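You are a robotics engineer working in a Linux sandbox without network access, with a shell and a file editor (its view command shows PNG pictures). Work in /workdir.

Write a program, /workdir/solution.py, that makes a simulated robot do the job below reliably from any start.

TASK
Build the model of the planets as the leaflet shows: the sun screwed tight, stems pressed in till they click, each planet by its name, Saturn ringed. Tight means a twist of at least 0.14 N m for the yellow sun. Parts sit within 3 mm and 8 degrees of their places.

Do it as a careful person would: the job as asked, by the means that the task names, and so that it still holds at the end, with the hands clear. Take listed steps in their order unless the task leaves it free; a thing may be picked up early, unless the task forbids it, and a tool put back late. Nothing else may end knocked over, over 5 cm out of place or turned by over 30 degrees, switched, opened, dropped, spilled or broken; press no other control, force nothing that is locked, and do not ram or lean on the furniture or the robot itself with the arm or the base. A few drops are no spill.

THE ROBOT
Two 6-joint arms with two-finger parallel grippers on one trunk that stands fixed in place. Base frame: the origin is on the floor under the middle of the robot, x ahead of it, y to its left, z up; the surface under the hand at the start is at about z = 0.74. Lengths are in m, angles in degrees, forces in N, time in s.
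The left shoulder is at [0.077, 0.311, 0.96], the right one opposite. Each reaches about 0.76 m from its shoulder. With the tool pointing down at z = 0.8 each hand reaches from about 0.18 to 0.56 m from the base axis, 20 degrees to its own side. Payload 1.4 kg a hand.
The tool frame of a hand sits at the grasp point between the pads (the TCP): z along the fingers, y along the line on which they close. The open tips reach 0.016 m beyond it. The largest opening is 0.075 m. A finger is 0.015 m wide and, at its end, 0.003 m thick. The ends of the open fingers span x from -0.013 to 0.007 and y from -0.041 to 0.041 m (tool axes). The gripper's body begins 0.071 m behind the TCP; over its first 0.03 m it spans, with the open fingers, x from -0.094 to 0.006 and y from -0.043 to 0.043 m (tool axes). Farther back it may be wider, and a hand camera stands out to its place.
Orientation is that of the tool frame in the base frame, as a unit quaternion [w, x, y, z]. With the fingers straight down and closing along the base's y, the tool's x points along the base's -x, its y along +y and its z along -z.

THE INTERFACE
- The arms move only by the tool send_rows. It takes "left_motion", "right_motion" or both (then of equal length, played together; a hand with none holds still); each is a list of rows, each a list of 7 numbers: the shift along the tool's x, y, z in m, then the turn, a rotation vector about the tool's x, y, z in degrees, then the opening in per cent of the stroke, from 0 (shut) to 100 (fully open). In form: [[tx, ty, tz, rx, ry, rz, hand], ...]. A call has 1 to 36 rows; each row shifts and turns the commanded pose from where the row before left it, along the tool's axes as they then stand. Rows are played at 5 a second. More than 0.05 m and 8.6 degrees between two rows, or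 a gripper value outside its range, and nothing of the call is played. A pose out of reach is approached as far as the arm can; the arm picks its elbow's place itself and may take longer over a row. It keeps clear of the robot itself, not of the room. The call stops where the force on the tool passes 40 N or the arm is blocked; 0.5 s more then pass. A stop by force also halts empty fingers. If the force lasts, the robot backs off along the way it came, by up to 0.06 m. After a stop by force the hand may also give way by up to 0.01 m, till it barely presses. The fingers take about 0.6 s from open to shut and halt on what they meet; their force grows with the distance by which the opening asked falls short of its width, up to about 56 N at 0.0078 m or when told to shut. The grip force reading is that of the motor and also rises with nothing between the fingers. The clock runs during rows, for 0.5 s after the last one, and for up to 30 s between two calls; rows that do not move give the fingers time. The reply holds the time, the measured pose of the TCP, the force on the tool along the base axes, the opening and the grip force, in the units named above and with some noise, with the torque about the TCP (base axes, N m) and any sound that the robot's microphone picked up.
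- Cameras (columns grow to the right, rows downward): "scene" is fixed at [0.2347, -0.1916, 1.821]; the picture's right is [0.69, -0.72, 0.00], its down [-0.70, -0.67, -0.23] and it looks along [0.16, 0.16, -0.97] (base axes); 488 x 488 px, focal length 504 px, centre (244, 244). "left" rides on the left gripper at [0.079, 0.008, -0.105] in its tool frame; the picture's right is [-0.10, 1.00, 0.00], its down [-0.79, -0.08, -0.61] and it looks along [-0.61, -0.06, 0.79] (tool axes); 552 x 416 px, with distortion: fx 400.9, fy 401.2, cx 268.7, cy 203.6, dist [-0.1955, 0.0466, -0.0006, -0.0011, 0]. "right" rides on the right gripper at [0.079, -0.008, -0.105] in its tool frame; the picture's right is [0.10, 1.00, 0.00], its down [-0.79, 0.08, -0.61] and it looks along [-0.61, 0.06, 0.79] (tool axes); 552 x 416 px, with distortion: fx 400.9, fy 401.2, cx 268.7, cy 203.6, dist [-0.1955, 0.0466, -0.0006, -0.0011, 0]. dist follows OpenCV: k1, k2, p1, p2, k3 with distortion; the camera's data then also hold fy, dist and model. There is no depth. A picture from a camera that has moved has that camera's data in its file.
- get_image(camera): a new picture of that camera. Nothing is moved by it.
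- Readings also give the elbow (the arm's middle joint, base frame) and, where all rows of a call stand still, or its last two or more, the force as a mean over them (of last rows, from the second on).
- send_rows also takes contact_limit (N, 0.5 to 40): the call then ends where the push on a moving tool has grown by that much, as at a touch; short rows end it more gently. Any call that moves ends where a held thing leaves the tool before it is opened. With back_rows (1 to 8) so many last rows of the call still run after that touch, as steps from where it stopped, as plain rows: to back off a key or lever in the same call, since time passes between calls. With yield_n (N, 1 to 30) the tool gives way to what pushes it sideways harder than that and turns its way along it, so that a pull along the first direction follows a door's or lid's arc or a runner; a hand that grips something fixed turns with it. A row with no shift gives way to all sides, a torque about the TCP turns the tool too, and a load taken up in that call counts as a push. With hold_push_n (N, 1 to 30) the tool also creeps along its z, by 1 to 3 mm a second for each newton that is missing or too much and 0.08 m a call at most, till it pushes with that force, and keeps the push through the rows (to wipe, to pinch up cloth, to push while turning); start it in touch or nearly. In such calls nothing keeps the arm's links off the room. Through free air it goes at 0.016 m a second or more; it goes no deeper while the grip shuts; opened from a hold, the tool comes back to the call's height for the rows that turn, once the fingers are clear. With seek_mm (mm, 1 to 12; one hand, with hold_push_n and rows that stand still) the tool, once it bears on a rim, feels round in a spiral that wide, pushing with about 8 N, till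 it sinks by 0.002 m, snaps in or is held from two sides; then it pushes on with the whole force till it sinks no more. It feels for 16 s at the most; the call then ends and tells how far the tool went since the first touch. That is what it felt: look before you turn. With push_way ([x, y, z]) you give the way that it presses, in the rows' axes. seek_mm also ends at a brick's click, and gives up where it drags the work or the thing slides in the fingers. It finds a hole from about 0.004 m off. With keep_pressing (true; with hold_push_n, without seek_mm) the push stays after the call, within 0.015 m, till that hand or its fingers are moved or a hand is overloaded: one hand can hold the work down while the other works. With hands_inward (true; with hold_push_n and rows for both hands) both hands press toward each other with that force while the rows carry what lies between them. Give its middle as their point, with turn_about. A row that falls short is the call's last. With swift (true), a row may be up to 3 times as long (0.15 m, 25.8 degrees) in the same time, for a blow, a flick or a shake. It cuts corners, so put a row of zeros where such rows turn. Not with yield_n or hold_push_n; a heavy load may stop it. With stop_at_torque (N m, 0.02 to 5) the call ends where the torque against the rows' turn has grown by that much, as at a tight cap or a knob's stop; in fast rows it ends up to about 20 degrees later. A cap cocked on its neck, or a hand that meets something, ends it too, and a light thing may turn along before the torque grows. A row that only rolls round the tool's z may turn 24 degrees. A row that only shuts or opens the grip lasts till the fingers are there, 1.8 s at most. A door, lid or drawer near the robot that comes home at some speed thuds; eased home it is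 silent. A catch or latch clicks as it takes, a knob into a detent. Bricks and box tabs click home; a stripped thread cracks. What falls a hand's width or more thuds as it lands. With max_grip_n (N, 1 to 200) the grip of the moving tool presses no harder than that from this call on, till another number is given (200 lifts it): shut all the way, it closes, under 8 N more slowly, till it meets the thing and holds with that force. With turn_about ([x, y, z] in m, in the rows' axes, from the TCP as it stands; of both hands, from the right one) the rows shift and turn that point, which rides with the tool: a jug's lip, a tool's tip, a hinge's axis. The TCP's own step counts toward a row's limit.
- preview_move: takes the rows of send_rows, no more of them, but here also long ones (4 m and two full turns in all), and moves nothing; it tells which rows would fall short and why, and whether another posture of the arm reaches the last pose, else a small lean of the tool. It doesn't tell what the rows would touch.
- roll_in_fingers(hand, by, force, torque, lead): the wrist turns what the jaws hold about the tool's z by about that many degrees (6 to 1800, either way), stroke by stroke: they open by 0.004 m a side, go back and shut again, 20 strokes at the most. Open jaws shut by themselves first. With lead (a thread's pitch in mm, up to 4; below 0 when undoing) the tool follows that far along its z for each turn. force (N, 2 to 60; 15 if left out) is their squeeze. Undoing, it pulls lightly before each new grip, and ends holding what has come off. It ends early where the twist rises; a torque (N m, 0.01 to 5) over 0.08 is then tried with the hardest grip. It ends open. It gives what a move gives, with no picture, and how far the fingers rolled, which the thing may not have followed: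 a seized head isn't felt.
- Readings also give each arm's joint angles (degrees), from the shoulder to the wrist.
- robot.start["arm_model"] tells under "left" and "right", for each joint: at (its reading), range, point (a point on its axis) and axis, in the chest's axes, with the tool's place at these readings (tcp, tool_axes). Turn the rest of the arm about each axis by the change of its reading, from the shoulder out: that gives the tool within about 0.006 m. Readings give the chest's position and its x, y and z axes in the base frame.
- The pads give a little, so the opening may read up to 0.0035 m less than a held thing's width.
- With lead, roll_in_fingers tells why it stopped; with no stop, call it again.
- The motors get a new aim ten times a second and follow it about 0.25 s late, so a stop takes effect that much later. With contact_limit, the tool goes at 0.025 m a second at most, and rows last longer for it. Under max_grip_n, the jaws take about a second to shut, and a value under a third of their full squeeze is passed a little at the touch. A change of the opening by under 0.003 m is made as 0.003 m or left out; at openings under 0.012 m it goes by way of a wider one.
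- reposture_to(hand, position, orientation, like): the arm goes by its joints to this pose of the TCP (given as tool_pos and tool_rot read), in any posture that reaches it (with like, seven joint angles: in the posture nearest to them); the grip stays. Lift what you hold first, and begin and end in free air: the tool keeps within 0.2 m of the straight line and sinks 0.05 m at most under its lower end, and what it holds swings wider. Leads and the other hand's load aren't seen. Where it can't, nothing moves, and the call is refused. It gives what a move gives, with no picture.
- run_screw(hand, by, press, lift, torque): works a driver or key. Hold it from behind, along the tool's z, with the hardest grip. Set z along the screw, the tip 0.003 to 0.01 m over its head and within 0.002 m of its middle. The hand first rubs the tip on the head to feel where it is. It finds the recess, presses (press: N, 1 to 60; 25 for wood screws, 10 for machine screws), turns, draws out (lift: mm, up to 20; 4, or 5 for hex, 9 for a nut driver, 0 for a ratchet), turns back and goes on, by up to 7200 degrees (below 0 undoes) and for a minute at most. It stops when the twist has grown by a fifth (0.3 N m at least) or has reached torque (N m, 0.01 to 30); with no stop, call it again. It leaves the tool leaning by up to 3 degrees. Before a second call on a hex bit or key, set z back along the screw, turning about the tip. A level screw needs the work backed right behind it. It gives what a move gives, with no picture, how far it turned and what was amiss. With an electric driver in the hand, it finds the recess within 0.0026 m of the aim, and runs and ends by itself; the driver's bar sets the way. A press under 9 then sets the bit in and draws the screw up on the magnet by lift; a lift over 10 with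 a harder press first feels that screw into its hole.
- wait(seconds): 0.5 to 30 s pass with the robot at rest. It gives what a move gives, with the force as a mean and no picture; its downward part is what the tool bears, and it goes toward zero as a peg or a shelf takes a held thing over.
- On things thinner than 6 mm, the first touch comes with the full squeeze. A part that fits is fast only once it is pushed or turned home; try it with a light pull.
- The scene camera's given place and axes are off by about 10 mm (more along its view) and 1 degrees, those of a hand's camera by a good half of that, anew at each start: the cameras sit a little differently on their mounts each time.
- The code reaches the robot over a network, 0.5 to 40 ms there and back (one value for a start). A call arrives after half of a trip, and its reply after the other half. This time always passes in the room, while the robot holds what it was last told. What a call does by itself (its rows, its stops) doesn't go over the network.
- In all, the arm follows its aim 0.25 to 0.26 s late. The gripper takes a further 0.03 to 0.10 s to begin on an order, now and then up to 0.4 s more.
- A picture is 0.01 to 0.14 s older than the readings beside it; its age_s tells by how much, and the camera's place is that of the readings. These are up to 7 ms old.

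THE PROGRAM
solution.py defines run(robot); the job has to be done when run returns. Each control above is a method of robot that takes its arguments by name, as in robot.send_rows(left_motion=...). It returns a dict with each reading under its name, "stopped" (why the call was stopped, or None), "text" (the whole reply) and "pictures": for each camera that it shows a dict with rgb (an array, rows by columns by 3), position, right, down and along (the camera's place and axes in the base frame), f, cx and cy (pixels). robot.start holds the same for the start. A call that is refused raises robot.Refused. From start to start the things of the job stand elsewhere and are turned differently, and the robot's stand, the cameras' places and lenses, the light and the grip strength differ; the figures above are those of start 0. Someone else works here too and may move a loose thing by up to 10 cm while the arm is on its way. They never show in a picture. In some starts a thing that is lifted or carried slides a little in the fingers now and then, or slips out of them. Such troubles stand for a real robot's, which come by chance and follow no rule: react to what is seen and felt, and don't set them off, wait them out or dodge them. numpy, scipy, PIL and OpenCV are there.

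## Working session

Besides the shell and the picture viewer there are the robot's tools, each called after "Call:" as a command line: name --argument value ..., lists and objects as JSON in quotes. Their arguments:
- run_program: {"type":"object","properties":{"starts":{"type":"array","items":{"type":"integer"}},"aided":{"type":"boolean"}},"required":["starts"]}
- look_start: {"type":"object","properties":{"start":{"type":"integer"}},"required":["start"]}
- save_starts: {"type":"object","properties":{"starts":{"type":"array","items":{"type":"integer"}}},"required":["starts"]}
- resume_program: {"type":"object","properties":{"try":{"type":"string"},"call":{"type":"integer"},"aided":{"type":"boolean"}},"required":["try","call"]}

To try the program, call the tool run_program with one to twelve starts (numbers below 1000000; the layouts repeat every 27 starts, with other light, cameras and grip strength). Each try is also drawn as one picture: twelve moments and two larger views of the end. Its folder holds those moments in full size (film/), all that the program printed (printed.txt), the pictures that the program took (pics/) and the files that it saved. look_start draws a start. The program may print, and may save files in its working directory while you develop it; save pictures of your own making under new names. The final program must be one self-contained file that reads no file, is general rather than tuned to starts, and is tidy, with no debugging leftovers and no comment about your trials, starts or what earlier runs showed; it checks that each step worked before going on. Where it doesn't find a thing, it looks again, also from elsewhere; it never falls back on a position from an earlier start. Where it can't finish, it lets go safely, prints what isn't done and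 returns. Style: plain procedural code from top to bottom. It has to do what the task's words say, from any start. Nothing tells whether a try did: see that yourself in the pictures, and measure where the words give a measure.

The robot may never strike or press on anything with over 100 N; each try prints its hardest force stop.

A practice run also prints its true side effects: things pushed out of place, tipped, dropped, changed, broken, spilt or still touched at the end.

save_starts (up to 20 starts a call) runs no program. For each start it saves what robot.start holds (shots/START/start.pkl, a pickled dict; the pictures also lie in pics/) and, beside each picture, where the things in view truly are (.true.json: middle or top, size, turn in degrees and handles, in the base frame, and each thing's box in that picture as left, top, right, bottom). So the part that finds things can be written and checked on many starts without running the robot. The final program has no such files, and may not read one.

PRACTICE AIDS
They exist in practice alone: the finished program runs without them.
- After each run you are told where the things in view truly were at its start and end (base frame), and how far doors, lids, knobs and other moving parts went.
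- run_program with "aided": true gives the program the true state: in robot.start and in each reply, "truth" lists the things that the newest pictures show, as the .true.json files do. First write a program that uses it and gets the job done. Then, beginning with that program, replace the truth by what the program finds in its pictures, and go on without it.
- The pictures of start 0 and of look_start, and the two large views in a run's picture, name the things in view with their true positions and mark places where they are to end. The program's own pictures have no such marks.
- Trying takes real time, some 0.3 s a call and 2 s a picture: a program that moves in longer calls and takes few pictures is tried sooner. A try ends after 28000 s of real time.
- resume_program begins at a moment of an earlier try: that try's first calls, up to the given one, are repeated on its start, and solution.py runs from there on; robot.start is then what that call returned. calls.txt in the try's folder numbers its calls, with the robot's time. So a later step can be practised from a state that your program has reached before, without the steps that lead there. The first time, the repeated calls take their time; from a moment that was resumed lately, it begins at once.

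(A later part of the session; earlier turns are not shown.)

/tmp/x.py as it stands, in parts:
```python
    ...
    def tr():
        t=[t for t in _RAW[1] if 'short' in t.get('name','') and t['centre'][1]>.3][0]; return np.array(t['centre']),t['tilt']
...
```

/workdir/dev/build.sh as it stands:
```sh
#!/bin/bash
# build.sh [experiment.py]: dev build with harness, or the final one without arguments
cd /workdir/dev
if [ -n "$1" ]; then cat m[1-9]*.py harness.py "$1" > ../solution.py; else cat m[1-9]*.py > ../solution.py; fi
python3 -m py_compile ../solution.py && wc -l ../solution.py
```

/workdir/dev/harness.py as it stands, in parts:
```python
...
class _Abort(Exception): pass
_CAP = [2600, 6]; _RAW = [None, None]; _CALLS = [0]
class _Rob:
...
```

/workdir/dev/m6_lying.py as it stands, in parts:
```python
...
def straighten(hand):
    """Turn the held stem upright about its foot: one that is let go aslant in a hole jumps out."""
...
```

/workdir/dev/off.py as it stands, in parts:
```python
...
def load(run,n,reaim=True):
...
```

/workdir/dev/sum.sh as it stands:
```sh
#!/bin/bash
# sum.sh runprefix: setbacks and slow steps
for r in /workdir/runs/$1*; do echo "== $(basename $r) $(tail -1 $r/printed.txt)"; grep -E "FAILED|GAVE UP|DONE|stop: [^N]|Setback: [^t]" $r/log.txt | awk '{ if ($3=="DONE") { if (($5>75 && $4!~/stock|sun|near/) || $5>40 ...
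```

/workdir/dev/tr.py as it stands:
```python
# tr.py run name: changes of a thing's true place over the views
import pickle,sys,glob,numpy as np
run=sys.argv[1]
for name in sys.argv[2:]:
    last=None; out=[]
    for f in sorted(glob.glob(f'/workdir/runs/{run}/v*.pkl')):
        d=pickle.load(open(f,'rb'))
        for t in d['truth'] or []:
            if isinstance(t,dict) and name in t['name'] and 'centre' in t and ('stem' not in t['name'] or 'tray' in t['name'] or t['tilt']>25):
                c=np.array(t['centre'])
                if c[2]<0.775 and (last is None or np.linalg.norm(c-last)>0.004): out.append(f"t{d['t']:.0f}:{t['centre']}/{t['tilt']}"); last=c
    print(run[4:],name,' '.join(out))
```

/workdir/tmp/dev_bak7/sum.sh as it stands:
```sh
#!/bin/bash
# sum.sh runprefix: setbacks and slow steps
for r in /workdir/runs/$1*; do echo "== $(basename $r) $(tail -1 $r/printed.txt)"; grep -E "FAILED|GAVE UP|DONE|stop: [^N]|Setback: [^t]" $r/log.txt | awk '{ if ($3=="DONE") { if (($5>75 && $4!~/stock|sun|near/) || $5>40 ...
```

```bash
cd /workdir/dev
cat xlib.py xlog.py xfull.py > /tmp/x.py; sed -i 's/_CAP = \[2600, 6\]/_CAP = [2800, 8]/' harness.py; ./build.sh /tmp/x.py; python3 -m pyflakes m*.py 2>/dev/null | head -0; rm -rf ../runs/0[0-3]*/v*.pkl.none
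```

```text
2531 ../solution.py
```

Call:
run_program --starts '[163,165,168,169,170,171]' --aided true

```text
start 163: the program ran to its end; ended at 1594 s after 1226 calls; force stops 0; side effects: none; picture: runs/049_start163/film.png
truly, at the start (base frame, m): planet board middle [0.465, -0.035, 0.77], turned 137.0 degrees; grey planet middle [0.505, -0.35, 0.754], turned -90.0 degrees; cream planet middle [0.44, -0.27, 0.757], turned -90.0 degrees; blue planet middle [0.573, -0.35, 0.757], turned -90.0 degrees; red planet middle [0.505, -0.27, 0.755], turned -90.0 degrees; orange planet middle [0.645, -0.27, 0.766], turned -90.0 degrees; planet ring middle [0.634, 0.289, 0.755], turned -89.0 degrees; beige planet middle [0.645, -0.35, 0.762], turned -90.0 degrees; teal planet middle [0.44, -0.35, 0.76], turned -90.0 degrees; purple planet middle [0.573, -0.27, 0.759], turned -90.0 degrees; short silver stem middle [0.347, 0.221, 0.746], turned -128.0 degrees; short silver stem middle [0.484, 0.206, 0.771], turned -89.0 degrees; long gold stem middle [0.482, 0.276, 0.786], turned -89.0 degrees; short silver stem middle [0.529, 0.207, 0.771], turned -89.0 degrees; long gold stem middle [0.527, 0.277, 0.786], turned -89.0 degrees; short silver stem middle [0.574, 0.208, 0.771], turned -89.0 degrees
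truly, at the end (base frame, m): planet board middle [0.34, -0.018, 0.77], turned 97.0 degrees; grey planet middle [0.389, -0.09, 0.8], turned -39.0 degrees; cream planet middle [0.301, -0.078, 0.833], turned -49.0 degrees; blue planet middle [0.383, -0.039, 0.803], turned -43.0 degrees; red planet middle [0.295, -0.023, 0.831], turned -92.0 degrees; orange planet middle [0.375, 0.026, 0.812], turned -55.0 degrees; planet ring middle [0.288, 0.047, 0.838], turned -107.0 degrees; beige planet middle [0.287, 0.047, 0.838], turned -19.0 degrees; teal planet middle [0.366, 0.101, 0.806], turned -28.0 degrees; purple planet middle [0.279, 0.118, 0.835], turned -80.0 degrees; short silver stem middle [0.367, 0.101, 0.775], turned 72.0 degrees; long gold stem middle [0.302, -0.077, 0.79], turned -141.0 degrees; short silver stem middle [0.389, -0.09, 0.775], turned -108.0 degrees; long gold stem middle [0.295, -0.023, 0.79], turned -139.0 degrees; short silver stem middle [0.383, -0.039, 0.775], turned -124.0 degrees; long gold stem middle [0.287, 0.047, 0.79], turned -133.0 degrees
The model is built.

start 165: the program ran to its end; ended at 1541 s after 1223 calls; force stops 0; side effects: none; picture: runs/049_start165/film.png
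truly, at the start (base frame, m): planet board middle [0.515, 0.083, 0.77], turned -84.0 degrees; grey planet middle [0.513, -0.276, 0.754], turned -89.0 degrees; cream planet middle [0.447, -0.197, 0.757], turned -89.0 degrees; blue planet middle [0.581, -0.274, 0.757], turned -89.0 degrees; red planet middle [0.512, -0.196, 0.755], turned -89.0 degrees; orange planet middle [0.652, -0.193, 0.766], turned -89.0 degrees; planet ring middle [0.632, 0.41, 0.755], turned -90.0 degrees; beige planet middle [0.653, -0.273, 0.762], turned -89.0 degrees; teal planet middle [0.448, -0.277, 0.76], turned -89.0 degrees; purple planet middle [0.58, -0.194, 0.759], turned -89.0 degrees; short silver stem middle [0.391, 0.317, 0.749], turned 156.0 degrees; long gold stem middle [0.435, 0.4, 0.786], turned -90.0 degrees; short silver stem middle [0.48, 0.33, 0.771], turned -90.0 degrees; long gold stem middle [0.48, 0.4, 0.786], turned -90.0 degrees; short silver stem middle [0.525, 0.33, 0.771], turned -90.0 degrees; long gold stem middle [0.525, 0.4, 0.786], turned -90.0 degrees
truly, at the end (base frame, m): planet board middle [0.36, 0.089, 0.77], turned -48.0 degrees; grey planet middle [0.278, 0.12, 0.8], turned -19.0 degrees; cream planet middle [0.356, 0.16, 0.833], turned -45.0 degrees; blue planet middle [0.312, 0.081, 0.803], turned -34.0 degrees; red planet middle [0.393, 0.118, 0.831], turned -59.0 degrees; orange planet middle [0.356, 0.032, 0.812], turned -51.0 degrees; planet ring middle [0.44, 0.066, 0.838], turned -162.0 degrees; beige planet middle [0.439, 0.066, 0.838], turned -47.0 degrees; teal planet middle [0.406, -0.024, 0.806], turned -54.0 degrees; purple planet middle [0.488, 0.012, 0.835], turned -105.0 degrees; short silver stem middle [0.406, -0.024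, 0.775], turned 44.0 degrees; long gold stem middle [0.44, 0.066, 0.79], turned -133.0 degrees; short silver stem middle [0.356, 0.032, 0.775], turned -136.0 degrees; long gold stem middle [0.488, 0.013, 0.79], turned -135.0 degrees; yellow sun middle [0.272, 0.187, 0.817], turned -119.0 degrees; teal t-shirt middle [0.492, 0.637, 0.784], its own corners (two of the hem, then the upper outer ends) [[0.398, 0.63, 0.743], [0.502, 0.656, 0.742], [0.411, 0.509, 0.752], [0.423, 0.697, 0.741]], the middle of its top edge [0.602, 0.606, 0.745], 12% lying open
The model is built.

start 168: the program ran to its end; ended at 1414 s after 1171 calls; force stops 0; side effects: none; picture: runs/049_start168/film.png
truly, at the start (base frame, m): planet board middle [0.516, 0.033, 0.77], turned -64.0 degrees; grey planet middle [0.518, -0.331, 0.754], turned -93.0 degrees; cream planet middle [0.457, -0.248, 0.757], turned -93.0 degrees; blue planet middle [0.586, -0.334, 0.757], turned -93.0 degrees; red planet middle [0.522, -0.251, 0.755], turned -93.0 degrees; orange planet middle [0.662, -0.257, 0.766], turned -93.0 degrees; planet ring middle [0.632, 0.36, 0.755], turned -90.0 degrees; beige planet middle [0.658, -0.337, 0.762], turned -93.0 degrees; teal planet middle [0.453, -0.328, 0.76], turned -93.0 degrees; purple planet middle [0.59, -0.254, 0.759], turned -93.0 degrees; short silver stem middle [0.435, 0.28, 0.771], turned -90.0 degrees; long gold stem middle [0.435, 0.35, 0.786], turned -90.0 degrees; short silver stem middle [0.48, 0.28, 0.771], turned -90.0 degrees; long gold stem middle [0.48, 0.35, 0.786], turned -90.0 degrees; short silver stem middle [0.525, 0.28, 0.771], turned -90.0 degrees; long gold stem middle [0.525, 0.35, 0.786], turned -90.0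 degrees
truly, at the end (base frame, m): planet board middle [0.37, 0.06, 0.77], turned -44.0 degrees; grey planet middle [0.286, 0.085, 0.8], turned -9.0 degrees; blue planet middle [0.324, 0.049, 0.803], turned -34.0 degrees; red planet middle [0.402, 0.092, 0.831], turned -94.0 degrees; orange planet middle [0.372, 0.003, 0.812], turned -52.0 degrees; planet ring middle [0.451, 0.044, 0.838], turned -170.0 degrees; beige planet middle [0.452, 0.044, 0.838], turned -46.0 degrees; teal planet middle [0.425, -0.049, 0.806], turned -51.0 degrees; purple planet middle [0.504, -0.006, 0.835], turned -114.0 degrees; short silver stem middle [0.324, 0.049, 0.775], turned -139.0 degrees; long gold stem middle [0.402, 0.092, 0.79], turned -118.0 degrees; short silver stem middle [0.372, 0.003, 0.775], turned -131.0 degrees; long gold stem middle [0.452, 0.044, 0.79], turned -131.0 degrees; short silver stem middle [0.426, -0.049, 0.775], turned -132.0 degrees; long gold stem middle [0.504, -0.006, 0.79], turned -132.0 degrees; teal t-shirt middle [0.492, 0.587, 0.784], its own corners (two of the hem, then the upper outer ends) [[0.398, 0.58, 0.743], [0.502, 0.606, 0.742], [0.411, 0.459, 0.752], [0.423, 0.647, 0.741]], the middle of its top edge [0.602, 0.556, 0.745], 12% lying open
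The model is built.

start 169: the program ran to its end; ended at 1609 s after 1266 calls; force stops 0; side effects: none; picture: runs/049_start169/film.png
truly, at the start (base frame, m): planet board middle [0.493, 0.069, 0.77], turned -89.0 degrees; grey planet middle [0.505, -0.25, 0.754], turned -90.0 degrees; cream planet middle [0.44, -0.17, 0.757], turned -90.0 degrees; blue planet middle [0.573, -0.25, 0.757], turned -90.0 degrees; red planet middle [0.505, -0.17, 0.755], turned -90.0 degrees; orange planet middle [0.645, -0.17, 0.766], turned -90.0 degrees; planet ring middle [0.632, 0.41, 0.755], turned -90.0 degrees; beige planet middle [0.645, -0.25, 0.762], turned -90.0 degrees; teal planet middle [0.44, -0.25, 0.76], turned -90.0 degrees; purple planet middle [0.573, -0.17, 0.759], turned -90.0 degrees; short silver stem middle [0.283, 0.321, 0.746], turned -36.0 degrees; long gold stem middle [0.435, 0.4, 0.786], turned -90.0 degrees; short silver stem middle [0.48, 0.33, 0.771], turned -90.0 degrees; long gold stem middle [0.48, 0.4, 0.786], turned -90.0 degrees; short silver stem middle [0.525, 0.33, 0.771], turned -90.0 degrees; long gold stem middle [0.525, 0.4, 0.786], turned -90.0 degrees
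truly, at the end (base frame, m): planet board middle [0.374, 0.092, 0.77], turned -61.0 degrees; grey planet middle [0.302, 0.141, 0.8], turned -35.0 degrees; cream planet middle [0.387, 0.162, 0.833], turned -53.0 degrees; blue planet middle [0.326, 0.095, 0.803], turned -40.0 degrees; red planet middle [0.414, 0.114, 0.831], turned -55.0 degrees; orange planet middle [0.358, 0.037, 0.812], turned -52.0 degrees; planet ring middle [0.447, 0.053, 0.838], turned -156.0 degrees; beige planet middle [0.447, 0.052, 0.838], turned -10.0 degrees; teal planet middle [0.394, -0.029, 0.806], turned -28.0 degrees; purple planet middle [0.482, -0.012, 0.835], turned -89.0 degrees; long gold stem middle [0.387, 0.162, 0.79], turned -119.0 degrees; short silver stem middle [0.302, 0.141, 0.775], turned -144.0 degrees; long gold stem middle [0.414, 0.113, 0.79], turned -132.0 degrees; long gold stem middle [0.447, 0.052, 0.79], turned -136.0 degrees; long gold stem middle [0.482, -0.011, 0.79], turned -139.0 degrees; yellow sun middle [0.311, 0.208, 0.817], turned -114.0 degrees
The model is built.

start 170: the program ran to its end; ended at 1673 s after 1285 calls; force stops 0; side effects: none; picture: runs/049_start170/film.png
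truly, at the start (base frame, m): planet board middle [0.462, 0.083, 0.77], turned -21.0 degrees; grey planet middle [0.505, -0.25, 0.754], turned -90.0 degrees; cream planet middle [0.44, -0.17, 0.757], turned -90.0 degrees; blue planet middle [0.573, -0.25, 0.757], turned -90.0 degrees; red planet middle [0.505, -0.17, 0.755], turned -90.0 degrees; orange planet middle [0.645, -0.17, 0.766], turned -90.0 degrees; planet ring middle [0.632, 0.41, 0.755], turned -90.0 degrees; beige planet middle [0.645, -0.25, 0.762], turned -90.0 degrees; teal planet middle [0.44, -0.25, 0.76], turned -90.0 degrees; purple planet middle [0.573, -0.17, 0.759], turned -90.0 degrees; short silver stem middle [0.408, 0.268, 0.746], turned -65.0 degrees; long gold stem middle [0.435, 0.4, 0.786], turned -90.0 degrees; short silver stem middle [0.48, 0.33, 0.771], turned -90.0 degrees; long gold stem middle [0.48, 0.4, 0.786], turned -90.0 degrees; short silver stem middle [0.525, 0.33, 0.771], turned -90.0 degrees; long gold stem middle [0.525, 0.4, 0.786], turned -90.0 degrees
truly, at the end (base frame, m): planet board middle [0.387, 0.007, 0.77], turned 4.0 degrees; grey planet middle [0.311, -0.038, 0.8], turned -49.0 degrees; cream planet middle [0.328, 0.048, 0.833], turned -56.0 degrees; blue planet middle [0.363, -0.035, 0.803], turned -53.0 degrees; red planet middle [0.383, 0.052, 0.831], turned -108.0 degrees; orange planet middle [0.429, -0.03, 0.812], turned -65.0 degrees; planet ring middle [0.453, 0.058, 0.838], turned -164.0 degrees; beige planet middle [0.453, 0.057, 0.838], turned -12.0 degrees; teal planet middle [0.504, -0.025, 0.806], turned -65.0 degrees; purple planet middle [0.525, 0.062, 0.835], turned -56.0 degrees; short silver stem middle [0.504, -0.024, 0.775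], turned 161.0 degrees; long gold stem middle [0.328, 0.048, 0.79], turned -150.0 degrees; short silver stem middle [0.312, -0.038, 0.775], turned -150.0 degrees; long gold stem middle [0.383, 0.052, 0.79], turned -143.0 degrees; short silver stem middle [0.363, -0.034, 0.775], turned -144.0 degrees; long gold stem middle [0.453, 0.057, 0.79], turned -135.0 degrees
Setback: the loose stem is not where it was
The model is built.

start 171: the program ran to its end; ended at 1625 s after 1296 calls; force stops 0; side effects: none; picture: runs/049_start171/film.png
truly, at the start (base frame, m): planet board middle [0.485, 0.111, 0.77], turned -150.0 degrees; grey planet middle [0.503, -0.261, 0.754], turned -89.0 degrees; cream planet middle [0.437, -0.181, 0.757], turned -89.0 degrees; blue planet middle [0.571, -0.26, 0.757], turned -89.0 degrees; red planet middle [0.502, -0.181, 0.755], turned -89.0 degrees; orange planet middle [0.642, -0.179, 0.766], turned -89.0 degrees; planet ring middle [0.632, 0.41, 0.755], turned -90.0 degrees; beige planet middle [0.643, -0.259, 0.762], turned -89.0 degrees; teal planet middle [0.438, -0.261, 0.76], turned -89.0 degrees; purple planet middle [0.57, -0.18, 0.759], turned -89.0 degrees; short silver stem middle [0.239, 0.317, 0.746], turned -136.0 degrees; long gold stem middle [0.435, 0.4, 0.786], turned -90.0 degrees; short silver stem middle [0.48, 0.33, 0.771], turned -90.0 degrees; long gold stem middle [0.48, 0.4, 0.786], turned -90.0 degrees; short silver stem middle [0.525, 0.33, 0.771], turned -90.0 degrees; long gold stem middle [0.525, 0.4, 0.786], turned -90.0 degrees
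truly, at the end (base frame, m): planet board middle [0.405, 0.061, 0.77], turned -139.0 degrees; grey planet middle [0.437, 0.142, 0.8], turned -44.0 degrees; cream planet middle [0.475, 0.063, 0.833], turned -64.0 degrees; blue planet middle [0.398, 0.108, 0.803], turned -72.0 degrees; red planet middle [0.434, 0.027, 0.831], turned -113.0 degrees; orange planet middle [0.348, 0.065, 0.812], turned -59.0 degrees; planet ring middle [0.381, -0.019, 0.838], turned -178.0 degrees; beige planet middle [0.381, -0.019, 0.838], turned -53.0 degrees; teal planet middle [0.292, 0.015, 0.806], turned -41.0 degrees; purple planet middle [0.327, -0.066, 0.835], turned -90.0 degrees; short silver stem middle [0.292, 0.016, 0.775], turned 59.0 degrees; long gold stem middle [0.476, 0.063, 0.79], turned -137.0 degrees; short silver stem middle [0.437, 0.142, 0.775], turned -170.0 degrees; long gold stem middle [0.434, 0.027, 0.79], turned -143.0 degrees; short silver stem middle [0.398, 0.108, 0.775], turned -128.0 degrees; long gold stem middle [0.382, -0.019, 0.79], turned -149.0 degrees
Setback: the post part is not where it was
Setback: the sun part is not where it was
Setback: the long part is not where it was
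The model is built.
```

```bash
cd /workdir/dev; ./sum.sh 049 120; python3 tr.py 049_start171 "planet board" "yellow sun" "stem tray"; python3 tr.py 049_start170 "short silver"; grep -h -B1 "FAILED" ../runs/049_start171/log.txt | cut -c1-150; python3 - <<'EOF'
import pickle,glob
d=pickle.load(open(sorted(glob.glob('/workdir/runs/049_start171/v*.pkl'))[-1],'rb'))
print(d['truth'][0]); print(d['truth'][6]); print([t for t in d['truth'] if not isinstance(t,dict) or 'centre' not in t])
EOF
```

```text
== 049_start163 The model is built.
[1129 set_stem_Uranus 150
== 049_start165 The model is built.
[1089 set_stem_Uranus 167
== 049_start168 The model is built.
== 049_start169 The model is built.
[1128 set_stem_Uranus 219
== 049_start170 The model is built.
[962 c703] FAILED the loose stem is not where it was examine<take_lying<stand_up<fetch<set_stem
[1140 set_stem_Uranus 208
[1503 set_planet_Mercury 113
== 049_start171 The model is built.
[170 c87] FAILED the post part is not where it was come_to<drag_post<drag_post<bring_board_near<traced
[228 c136] FAILED the sun part is not where it was come_to<take<take<fetch<set_sun
[661 set_stem_Venus 76
[793 c576] FAILED the long part is not where it was come_to<take<take<fetch<set_stem
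[908 set_stem_Neptune 124
[1179 set_stem_Uranus 115
start171 planet board t8:[0.485, 0.111, 0.77]/0 t198:[0.422, 0.096, 0.77]/0 t218:[0.405, 0.06, 0.77]/0
start171 yellow sun 
start171 stem tray 
start170 short silver t11:[0.408, 0.268, 0.746]/90 t946:[0.431, 0.193, 0.746]/90 t1035:[0.339, 0.23, 0.746]/90
[170 c87] v38 post/placed ok q0.69 s1.00 at[597.2 189.5 763.2] d[-0.4 0.3 0.7] lean0.8 intool[-4.3 2.9 73.4]
[170 c87] FAILED the post part is not where it was come_to<drag_post<drag_post<bring_board_near<traced
--
[228 c136] v46 sun/loose FAIL q0.50 s0.25 at[617.1 335.3 770. ] d[0. 0. 0.] lean0.0 intool[ 1. -0.5 21.6]
[228 c136] FAILED the sun part is not where it was come_to<take<take<fetch<set_sun
--
[793 c576] v124 long/racked ok q0.70 s1.00 at[561.9 416.6 752. ] d[-3.7 -0.6 3.3] lean1.4 intool[12.2 -1.3 79.1]
[793 c576] FAILED the long part is not where it was come_to<take<take<fetch<set_stem
{'name': 'planet board', 'centre': [0.405, 0.061, 0.77], 'size': [0.34, 0.16, 0.061], 'yaw': -139.0, 'tilt': 0, 'foot_top_z': [0.74, 0.801]}
{'name': 'planet ring', 'centre': [0.381, -0.019, 0.838], 'size': [0.058, 0.058, 0.004], 'yaw': -178.0, 'tilt': 0, 'foot_top_z': [0.836, 0.84]}
[]
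```

View /workdir/runs/049_start171/film.png

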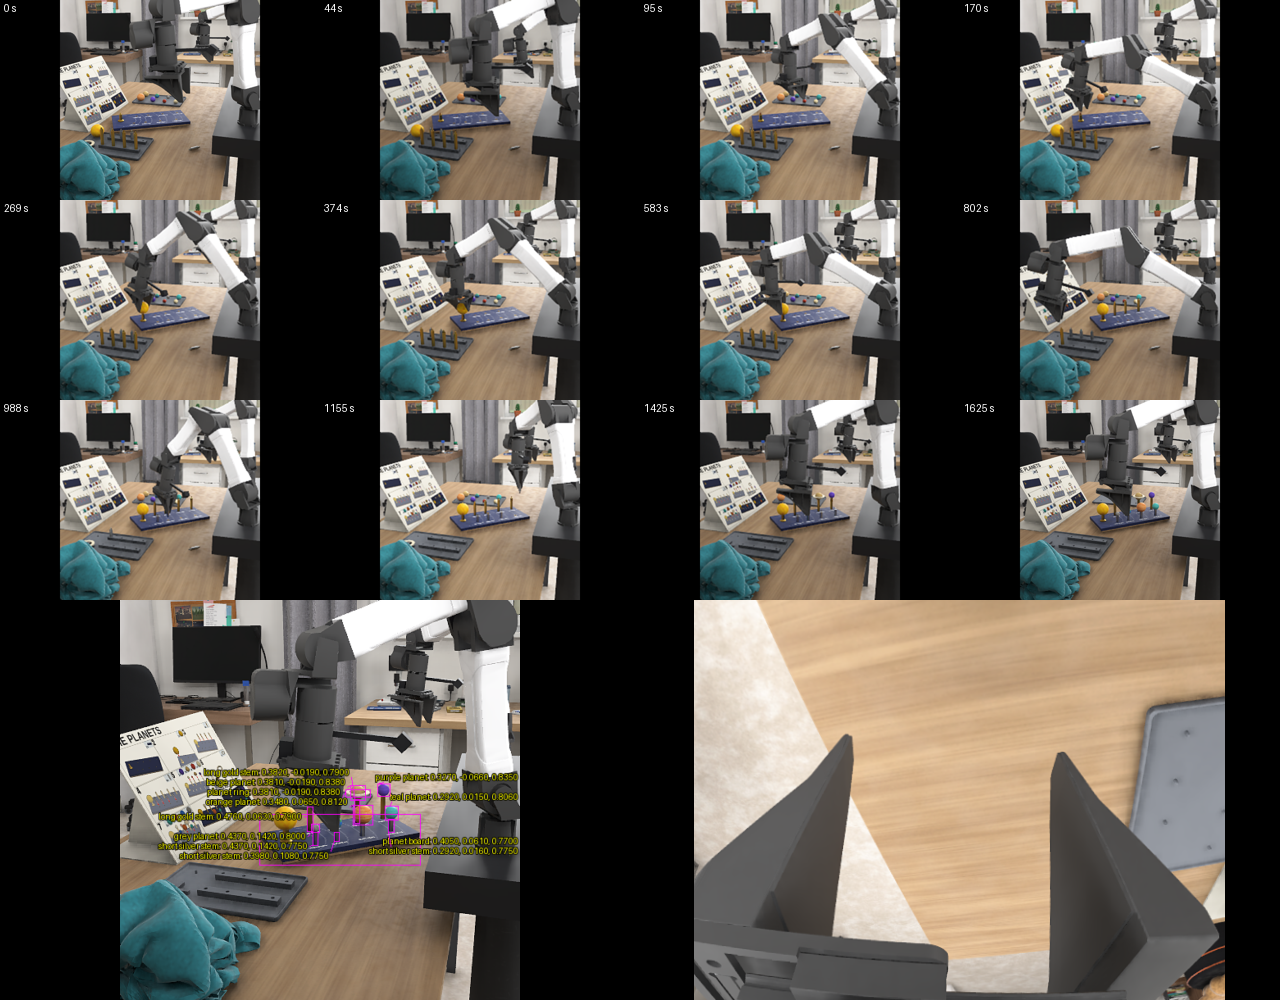

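```bash
cd /workdir/dev; cp -r /workdir/dev /workdir/tmp/dev_bak8; wc -l m*.py; cat build.sh; cat m1_base.py
```

```text
   395 m1_base.py
   397 m2_board.py
   321 m3_parts.py
   258 m4_table.py
   391 m5_grip.py
   116 m6_drag.py
   182 m6_lying.py
   176 m7_build.py
   150 m8_begin.py
    12 mont.py
  2398 total
#!/bin/bash
# build.sh [experiment.py]: dev build with harness, or the final one without arguments
cd /workdir/dev
if [ -n "$1" ]; then cat m[1-9]*.py harness.py "$1" > ../solution.py; else cat m[1-9]*.py > ../solution.py; fi
python3 -m py_compile ../solution.py && wc -l ../solution.py
"""Build the model of the planets as its leaflet shows.

The hands first calibrate themselves on the printed board, and draw the board into
reach by its post. Then follow the leaflet's steps: the sun, the long stems, the short
stems, the planets of the long stems, Saturn's ring, the planets of the short stems.
Every part is measured in the hand cameras before it is taken, in the fingers, and in
its place. Lengths are in metres, poses are 4 x 4 matrices in the base frame.
"""
from contextlib import suppress
from itertools import chain, product
from types import SimpleNamespace

import cv2
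import numpy as np
from scipy import ndimage

# ------------------------------------------------------------------ the robot

HANDS = ('left', 'right')
SIDE = {'left': 1, 'right': -1}
STROKE = 0.075
UPPER_ARM, FOREARM, WRIST, ELBOW_BEND = 0.264, 0.2522, 0.0738, 13.76
WRIST_IN_TOOL = np.array([-0.044, 0.0, -0.166])
JOINT_LOW = np.array([-148.0, -88, 18, -88, 2, -118])
JOINT_HIGH = np.array([173.0, 118, 175, 88, 178, 118])
STIFFNESS = np.array([80.0, 80, 80, 10, 10, 10])
UP = np.array([0.0, 0.0, 1.0])
TABLE = 0.740
TRAVEL_HEIGHT = 0.925

# Spread of an arm's errors: joint zeros, place and lean of its base, link lengths,
# turn and shift of its camera.
ERROR_SPREAD = np.repeat([0.04, 0.008, 0.01, 0.003, 0.008, 0.006], [6, 3, 3, 3, 3, 3])

# -------------------------------------------------------------------- the kit

BOARD_TOP = 0.762
BOARD_HALF = np.array([0.17, 0.08])
POST = np.array([-0.132, 0.0, 0.0])
POST_SHOULDER = 0.030
SUN_LOOSE, SUN_TIGHT = 0.0624, 0.0556
HOLES = {
    'Mercury': (-0.078, -0.040), 'Venus': (-0.055, 0.045),
    'Earth': (-0.026, -0.040), 'Mars': (0.0, 0.045),
    'Jupiter': (0.040, -0.040), 'Saturn': (0.070, 0.045),
    'Uranus': (0.115, -0.040), 'Neptune': (0.142, 0.045),
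}
HOLE_RIM = 0.00575
ROWS = {'long': ('Venus', 'Mars', 'Saturn', 'Neptune'), 'short': ('Mercury', 'Earth', 'Jupiter', 'Uranus')}
STEM_BODY = {'long': 0.060, 'short': 0.030}

# Radius, depth of the flat bottom under the middle, and tint of each ball. A tint is
# log(red / green) and log(blue / green), less those of the table, and their tolerances.
BALLS = {
    'sun': (0.027, 0.025, (0.0, -1.1, 0.25, 0.7)),
    'Mercury': (0.0095, 0.0075, (-0.17, 0.23, 0.11, 0.11)),
    'Venus': (0.0125, 0.0105, (-0.15, 0.05, 0.12, 0.15)),
    'Earth': (0.013, 0.011, (-0.85, 0.62, 0.4, 0.25)),
    'Mars': (0.0105, 0.0085, (0.7, -0.02, 0.35, 0.25)),
    'Jupiter': (0.022, 0.021, (0.18, -0.25, 0.2, 0.2)),
    'Saturn': (0.018, 0.017, (-0.03, -0.17, 0.11, 0.14)),
    'Uranus': (0.0155, 0.0145, (-0.9, 0.22, 0.45, 0.15)),
    'Neptune': (0.015, 0.014, (0.13, 1.07, 0.25, 0.45)),
}
TINTS = {'wood': (0, 0, 0.08, 0.1), 'tray': (-0.2, 0.29, 0.1, 0.13), 'ring': (-0.14, 0.1, 0.12, 0.16),
         'long': (0.03, -0.43, 0.18, 0.3), 'short': (-0.16, 0.22, 0.12, 0.16)}

# The tray of the stems, in its own frame.
TRAY_FLOOR, TRAY_RIM, CROSS_TOP, RACK_TOP = 0.745, 0.751, 0.753, 0.757
TRAY_HALF = np.array([0.135, 0.085])
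RACKS = {'long': 0.03, 'short': -0.04}
RACK_HOLES = (-0.105, -0.06, -0.015, 0.03)
RING_SEAT, SUN_SEAT = np.array([0.092, 0.04]), np.array([0.095, -0.047])

S = SimpleNamespace()


class Failed(Exception):
    """A step could not be done."""


# ------------------------------------------------------------------- geometry

def rot(vector):
    return cv2.Rodrigues(np.asarray(vector, float))[0]


def rotvec(matrix):
    axis = np.array([matrix[2, 1] - matrix[1, 2], matrix[0, 2] - matrix[2, 0],
                     matrix[1, 0] - matrix[0, 1]]) / 2
    return axis / max(norm(axis), 1e-12) * np.arctan2(norm(axis), (np.trace(matrix[:3, :3]) - 1) / 2)


def norm(vector):
    return np.linalg.norm(vector, axis=-1)


def unit(vector):
    return vector / np.maximum(norm(vector), 1e-12)[..., None]


def wrap(degrees):
    return (degrees + 180) % 360 - 180


def bearing(vector):
    return np.degrees(np.arctan2(vector[1], vector[0]))


def level(degrees):
    """The horizontal direction with this bearing."""
    angle = np.radians(degrees)
    return np.stack([np.cos(angle), np.sin(angle), 0 * angle], -1)


def pose(matrix, point):
    result = np.eye(4)
    result[:3, :3], result[:3, 3] = matrix, point
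    return result


def inverse(frame):
    return pose(frame[:3, :3].T, -frame[:3, :3].T @ frame[:3, 3])


def place(frame, points):
    return np.asarray(points) @ frame[:3, :3].T + frame[:3, 3]


def shifted(frame, shift):
    return pose(frame[:3, :3], frame[:3, 3] + shift)


def turned(frame, vector, pivot):
    matrix = rot(vector)
    return pose(matrix, pivot - matrix @ pivot) @ frame


def flat_pose(x, y, yaw, height=BOARD_TOP):
    """The frame of something that lies flat at this place."""
    return pose(rot(np.radians(yaw) * UP), [x, y, height])


def axis_pose(point, axis):
    """A frame at `point` with its z along `axis`."""
    normal = np.cross(UP, axis)
    return pose(rot(unit(normal + [1e-12, 0, 0]) * np.arctan2(norm(normal), axis[2])), point)


def lean_of(frame):
    return np.degrees(np.arccos(np.clip(frame[2, 2], -1, 1)))


def tool_pose(point, heading, tilt, held=(0, 0, 0)):
    """The tool with its point `held` at `point`, its camera looking along `heading`
    and its fingers leaning that way by `tilt`."""
    matrix = rot(np.radians(heading) * UP) @ rot([0, np.pi - np.radians(tilt), 0])
    return pose(matrix, point - matrix @ np.asarray(held))


def heading_of(tool):
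    return wrap(bearing(tool[:3, 1]) - 90)


def tilt_of(tool):
    return np.degrees(np.arctan2(-tool[2, 0], -tool[2, 2]))


def solve(residuals, start, spread, scale=np.inf, steps=3):
    """Robust least squares for unknowns that lie within `spread` of zero.
    Returns them, their residuals and their covariance."""
    x = np.array(start, float)
    for _ in range(steps):
        now = residuals(x)
        slope = np.array([(residuals(x + 1e-6 * e) - now) * 1e6 for e in np.eye(len(x))]).T
        weight = 1 / (1 + (now / scale) ** 2)
        normal = slope.T @ (slope * weight[:, None]) + np.diag(1 / spread ** 2)
        x -= np.linalg.solve(normal, slope.T @ (weight * now) + x / spread ** 2)
    return x, residuals(x), np.linalg.inv(normal)


# ----------------------------------------------------------------- kinematics

def shoulder(hand):
    return np.array([0.06, 0.3 * SIDE[hand], 0.96])


def radial(hand, point):
    return bearing(point - shoulder(hand))


def posture(hand, tool):
    """Joint angles, joint axes and points on these axes; the elbow is straight
    where the pose is out of reach."""
    base, x_axis, z_axis = shoulder(hand), tool[:3, 0], tool[:3, 2]
    wrist = place(tool, WRIST_IN_TOOL)
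    yaw = radial(hand, wrist)
    out, across = level(yaw), level(yaw + 90)
    pitch = np.arctan2(z_axis @ out, z_axis[2]) % (2 * np.pi)
    neck = wrist - WRIST * (np.sin(pitch) * out + np.cos(pitch) * UP)
    top = base + 0.02 * out
    span = neck - top
    cosine = (span @ span - UPPER_ARM ** 2 - FOREARM ** 2) / (2 * UPPER_ARM * FOREARM)
    bend = np.arccos(np.clip(cosine, -1, 1))
    lift = np.arctan2(span @ out, span[2]) - np.arctan2(
        FOREARM * np.sin(bend), UPPER_ARM + FOREARM * np.cos(bend))
    elbow = top + UPPER_ARM * (np.sin(lift) * out + np.cos(lift) * UP)
    pivot = np.cos(pitch) * out - np.sin(pitch) * UP
    swing = np.arcsin(np.clip(z_axis @ across, -1, 1))
    roll = np.arctan2(-pivot @ tool[:3, 1], pivot @ x_axis)
    angles = np.degrees([0, lift, bend, pitch - lift - bend, SIDE[hand] * swing, -SIDE[hand] * roll])
    angles += [-SIDE[hand] * yaw, 0, ELBOW_BEND - 100 * max(cosine - 1, 0), -ELBOW_BEND, 90, 0]
    return angles, (UP, across, across, across, pivot, z_axis), (base, top, elbow, neck, wrist, wrist)


def true_pose(hand, read, errors=None):
    """Where the tool truly is when the motors read this pose."""
    errors = S.errors[hand] if errors is None else errors
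    _, axes, points = posture(hand, read)
    links = np.array([unit(points[2] - points[1]), unit(points[3] - points[2]), axes[1]])
    tool = shifted(read, errors[12:15] @ links)
    for joint in range(5, -1, -1):
        tool = turned(tool, errors[joint] * axes[joint], points[joint])
    return shifted(turned(tool, errors[9:12], points[0]), errors[6:9])


def read_pose(hand, tool):
    """What the motors must read for the tool to be truly at this pose."""
    read = tool
    for _ in range(4):
        read = read @ inverse(true_pose(hand, read)) @ tool
    return read


def joint_room(hand, read):
    """Degrees that are left to the nearest joint limit."""
    angles = posture(hand, read)[0]
    return min((angles - JOINT_LOW).min(), (JOINT_HIGH - angles).min())


def reachable(hand, tool, room=2.0):
    return joint_room(hand, tool) > -25 and joint_room(hand, read_pose(hand, tool)) > room


def bent(hand, read, angles):
    """This pose after the joints have turned on by these angles."""
    _, axes, points = posture(hand, read)
    for joint in range(5, -1, -1):
        read = turned(read, angles[joint] * axes[joint], points[joint])
    return read


def pushing(hand, read, force, point):
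    """The command under which the soft joints, held at this pose, exert this force at this point."""
    _, axes, points = posture(hand, read)
    return bent(hand, read, (np.cross(point - np.array(points), force) * axes).sum(1) / STIFFNESS)


def camera_mount(hand, errors):
    return S.mount[hand] @ pose(rot(errors[15:18]), errors[18:21])


# --------------------------------------------------------------------- motion

def reading(hand):
    w, *axis = S.reply[hand + '_tool_rot']
    vector = unit(np.array(axis)) * 2 * np.arctan2(norm(np.array(axis)), w)
    return pose(rot(vector), S.reply[hand + '_tool_pos'])


def tool_now(hand):
    return true_pose(hand, reading(hand))


def gap_now(hand):
    return S.reply[hand + '_finger_gap']


def send(hand, rows, **options):
    """Play rows of shifts and turns at the present opening; True if all were played."""
    opening = 100 * S.opening[hand] / STROKE
    rows = [[float(value) for value in row] + [opening] for row in rows]
    for first in range(0, len(rows), 36):
        S.reply = S.robot.send_rows(**{hand + '_motion': rows[first:first + 36]}, **options)
        S.heard += S.reply['text'].lower()
        if S.reply['stopped']:
            S.command[hand] = reading(hand)
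            return False
    return True


def follow(hand, reads, step=0.03, rest=0, **options):
    """Lead the command through these poses of the motors, in steps of at most `step`."""
    rows, last = [], S.command[hand]
    for goal in reads:
        shift, turn = goal[:3, 3] - last[:3, 3], rotvec(last[:3, :3].T @ goal[:3, :3])
        count = 1 + int(max(norm(shift) / step, np.degrees(norm(turn)) / 7))
        for index in range(count):
            axes = last[:3, :3] @ rot(turn * index / count)
            rows.append(np.r_[axes.T @ shift, np.degrees(turn)] / count)
        last = goal
    S.command[hand] = last
    return send(hand, rows + [np.zeros(6)] * rest, **options)


def follow_on(hand, reads, rest=0):
    """Follow these poses from the first on, with the lead that the command has over it."""
    turn, shift = S.command[hand][:3, :3] @ reads[0][:3, :3].T, (S.command[hand] - reads[0])[:3, 3]
    return follow(hand, [pose(turn @ read[:3, :3], read[:3, 3] + shift) for read in reads[1:]], rest=rest)


def nudge(hand, shift, step=0.01, **options):
    return follow(hand, [shifted(S.command[hand], np.asarray(shift))], step, **options)


def move(hand, tool, step=0.02, **options):
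    """Go straight from where the tool is to this pose."""
    goal, now = read_pose(hand, tool), reading(hand)
    if norm(now[:3, 3] - S.command[hand][:3, 3]) > 0.004:
        S.command[hand] = now
    return follow(hand, [goal], step, **options)


def settle(hand, tool, within=0.0005, tries=5):
    """Correct for sag and friction till the tool is at this pose, or as low as it can get."""
    goal = read_pose(hand, tool)
    for _ in range(tries):
        now, command = reading(hand), S.command[hand]
        shift, turn = goal[:3, 3] - now[:3, 3], rotvec(goal[:3, :3] @ now[:3, :3].T)
        if norm(shift) < within and np.degrees(norm(turn)) < 1.0:
            return
        shift[2] = max(shift[2], -0.005)
        if shift[2] < 0 and command[2, 3] < now[2, 3] - (0.005 if shift[2] > -0.004 else 0.012):
            goal[2, 3], shift[2] = now[2, 3], now[2, 3] - command[2, 3]
        if not follow(hand, [shifted(turned(command, turn, command[:3, 3]), shift)], 0.01):
            return


def swing_path(hand, start, goal):
    """Poses between two, on an arc round the shoulder, so that they stay in reach."""
    def polar(tool):
        yaw = radial(hand, tool[:3, 3])
        return np.array([yaw, norm((tool[:3, 3] - shoulder(hand))[:2]), tool[2, 3],
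                         wrap(heading_of(tool) - yaw), tilt_of(tool)])
    first, last = polar(start), polar(goal)
    count = 1 + int(np.max(np.abs(last - first) / [3.2, 0.028, 0.028, 4.5, 5]))
    path = []
    for yaw, radius, height, roll, tilt in np.linspace(first, last, count + 1)[1:-1]:
        point = shoulder(hand) + radius * level(yaw)
        path.append(tool_pose(np.r_[point[:2], height], yaw + roll, tilt))
    return path + [goal]


def raised(hand, tool, height):
    """This pose at the given height or over it, drawn in as far as the reach asks."""
    tool = shifted(tool, max(height - tool[2, 3], 0) * UP)
    inward = -level(radial(hand, tool[:3, 3]))
    for back in np.arange(0, 0.15, 0.005):
        if reachable(hand, shifted(tool, (back - 0.005) * inward), 4):
            return shifted(tool, back * inward)
    return tool


def travel(hand, tool, height=TRAVEL_HEIGHT):
    """Go up, over everything, and down to this pose."""
    for _ in range(3):
        if norm(reading(hand)[:3, 3] - S.command[hand][:3, 3]) > 0.004:
            S.command[hand] = reading(hand)
        start = raised(hand, tool_now(hand), height)
        path = [start] + [raised(hand, stop, 0) for stop in swing_path(hand, start, raised(hand, tool, height))]
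        if not follow(hand, [read_pose(hand, stop) for stop in path + [tool]], 0.04, rest=1):
            break
        if norm(tool_now(hand)[:3, 3] - tool[:3, 3]) < 0.025:
            return settle(hand, tool, 0.005, 2)
    raise Failed(f'the {hand} arm did not get through: {S.reply["stopped"] or "out of reach"}')


def grip(hand, opening, force=200):
    S.opening[hand] = float(np.clip(opening, 0, STROKE))
    send(hand, [np.zeros(6)] * 2, max_grip_n=force)


def park(hand):
    rest = np.array([0.27, 0.46 * SIDE[hand], 0.95])
    if norm(tool_now(hand)[:3, 3] - rest) > 0.03:
        travel(hand, tool_pose(rest, 15 * SIDE[hand], 5))


def use(hand):
    """Make room for this hand."""
    park('right' if hand == 'left' else 'left')
    S.hand = hand
```

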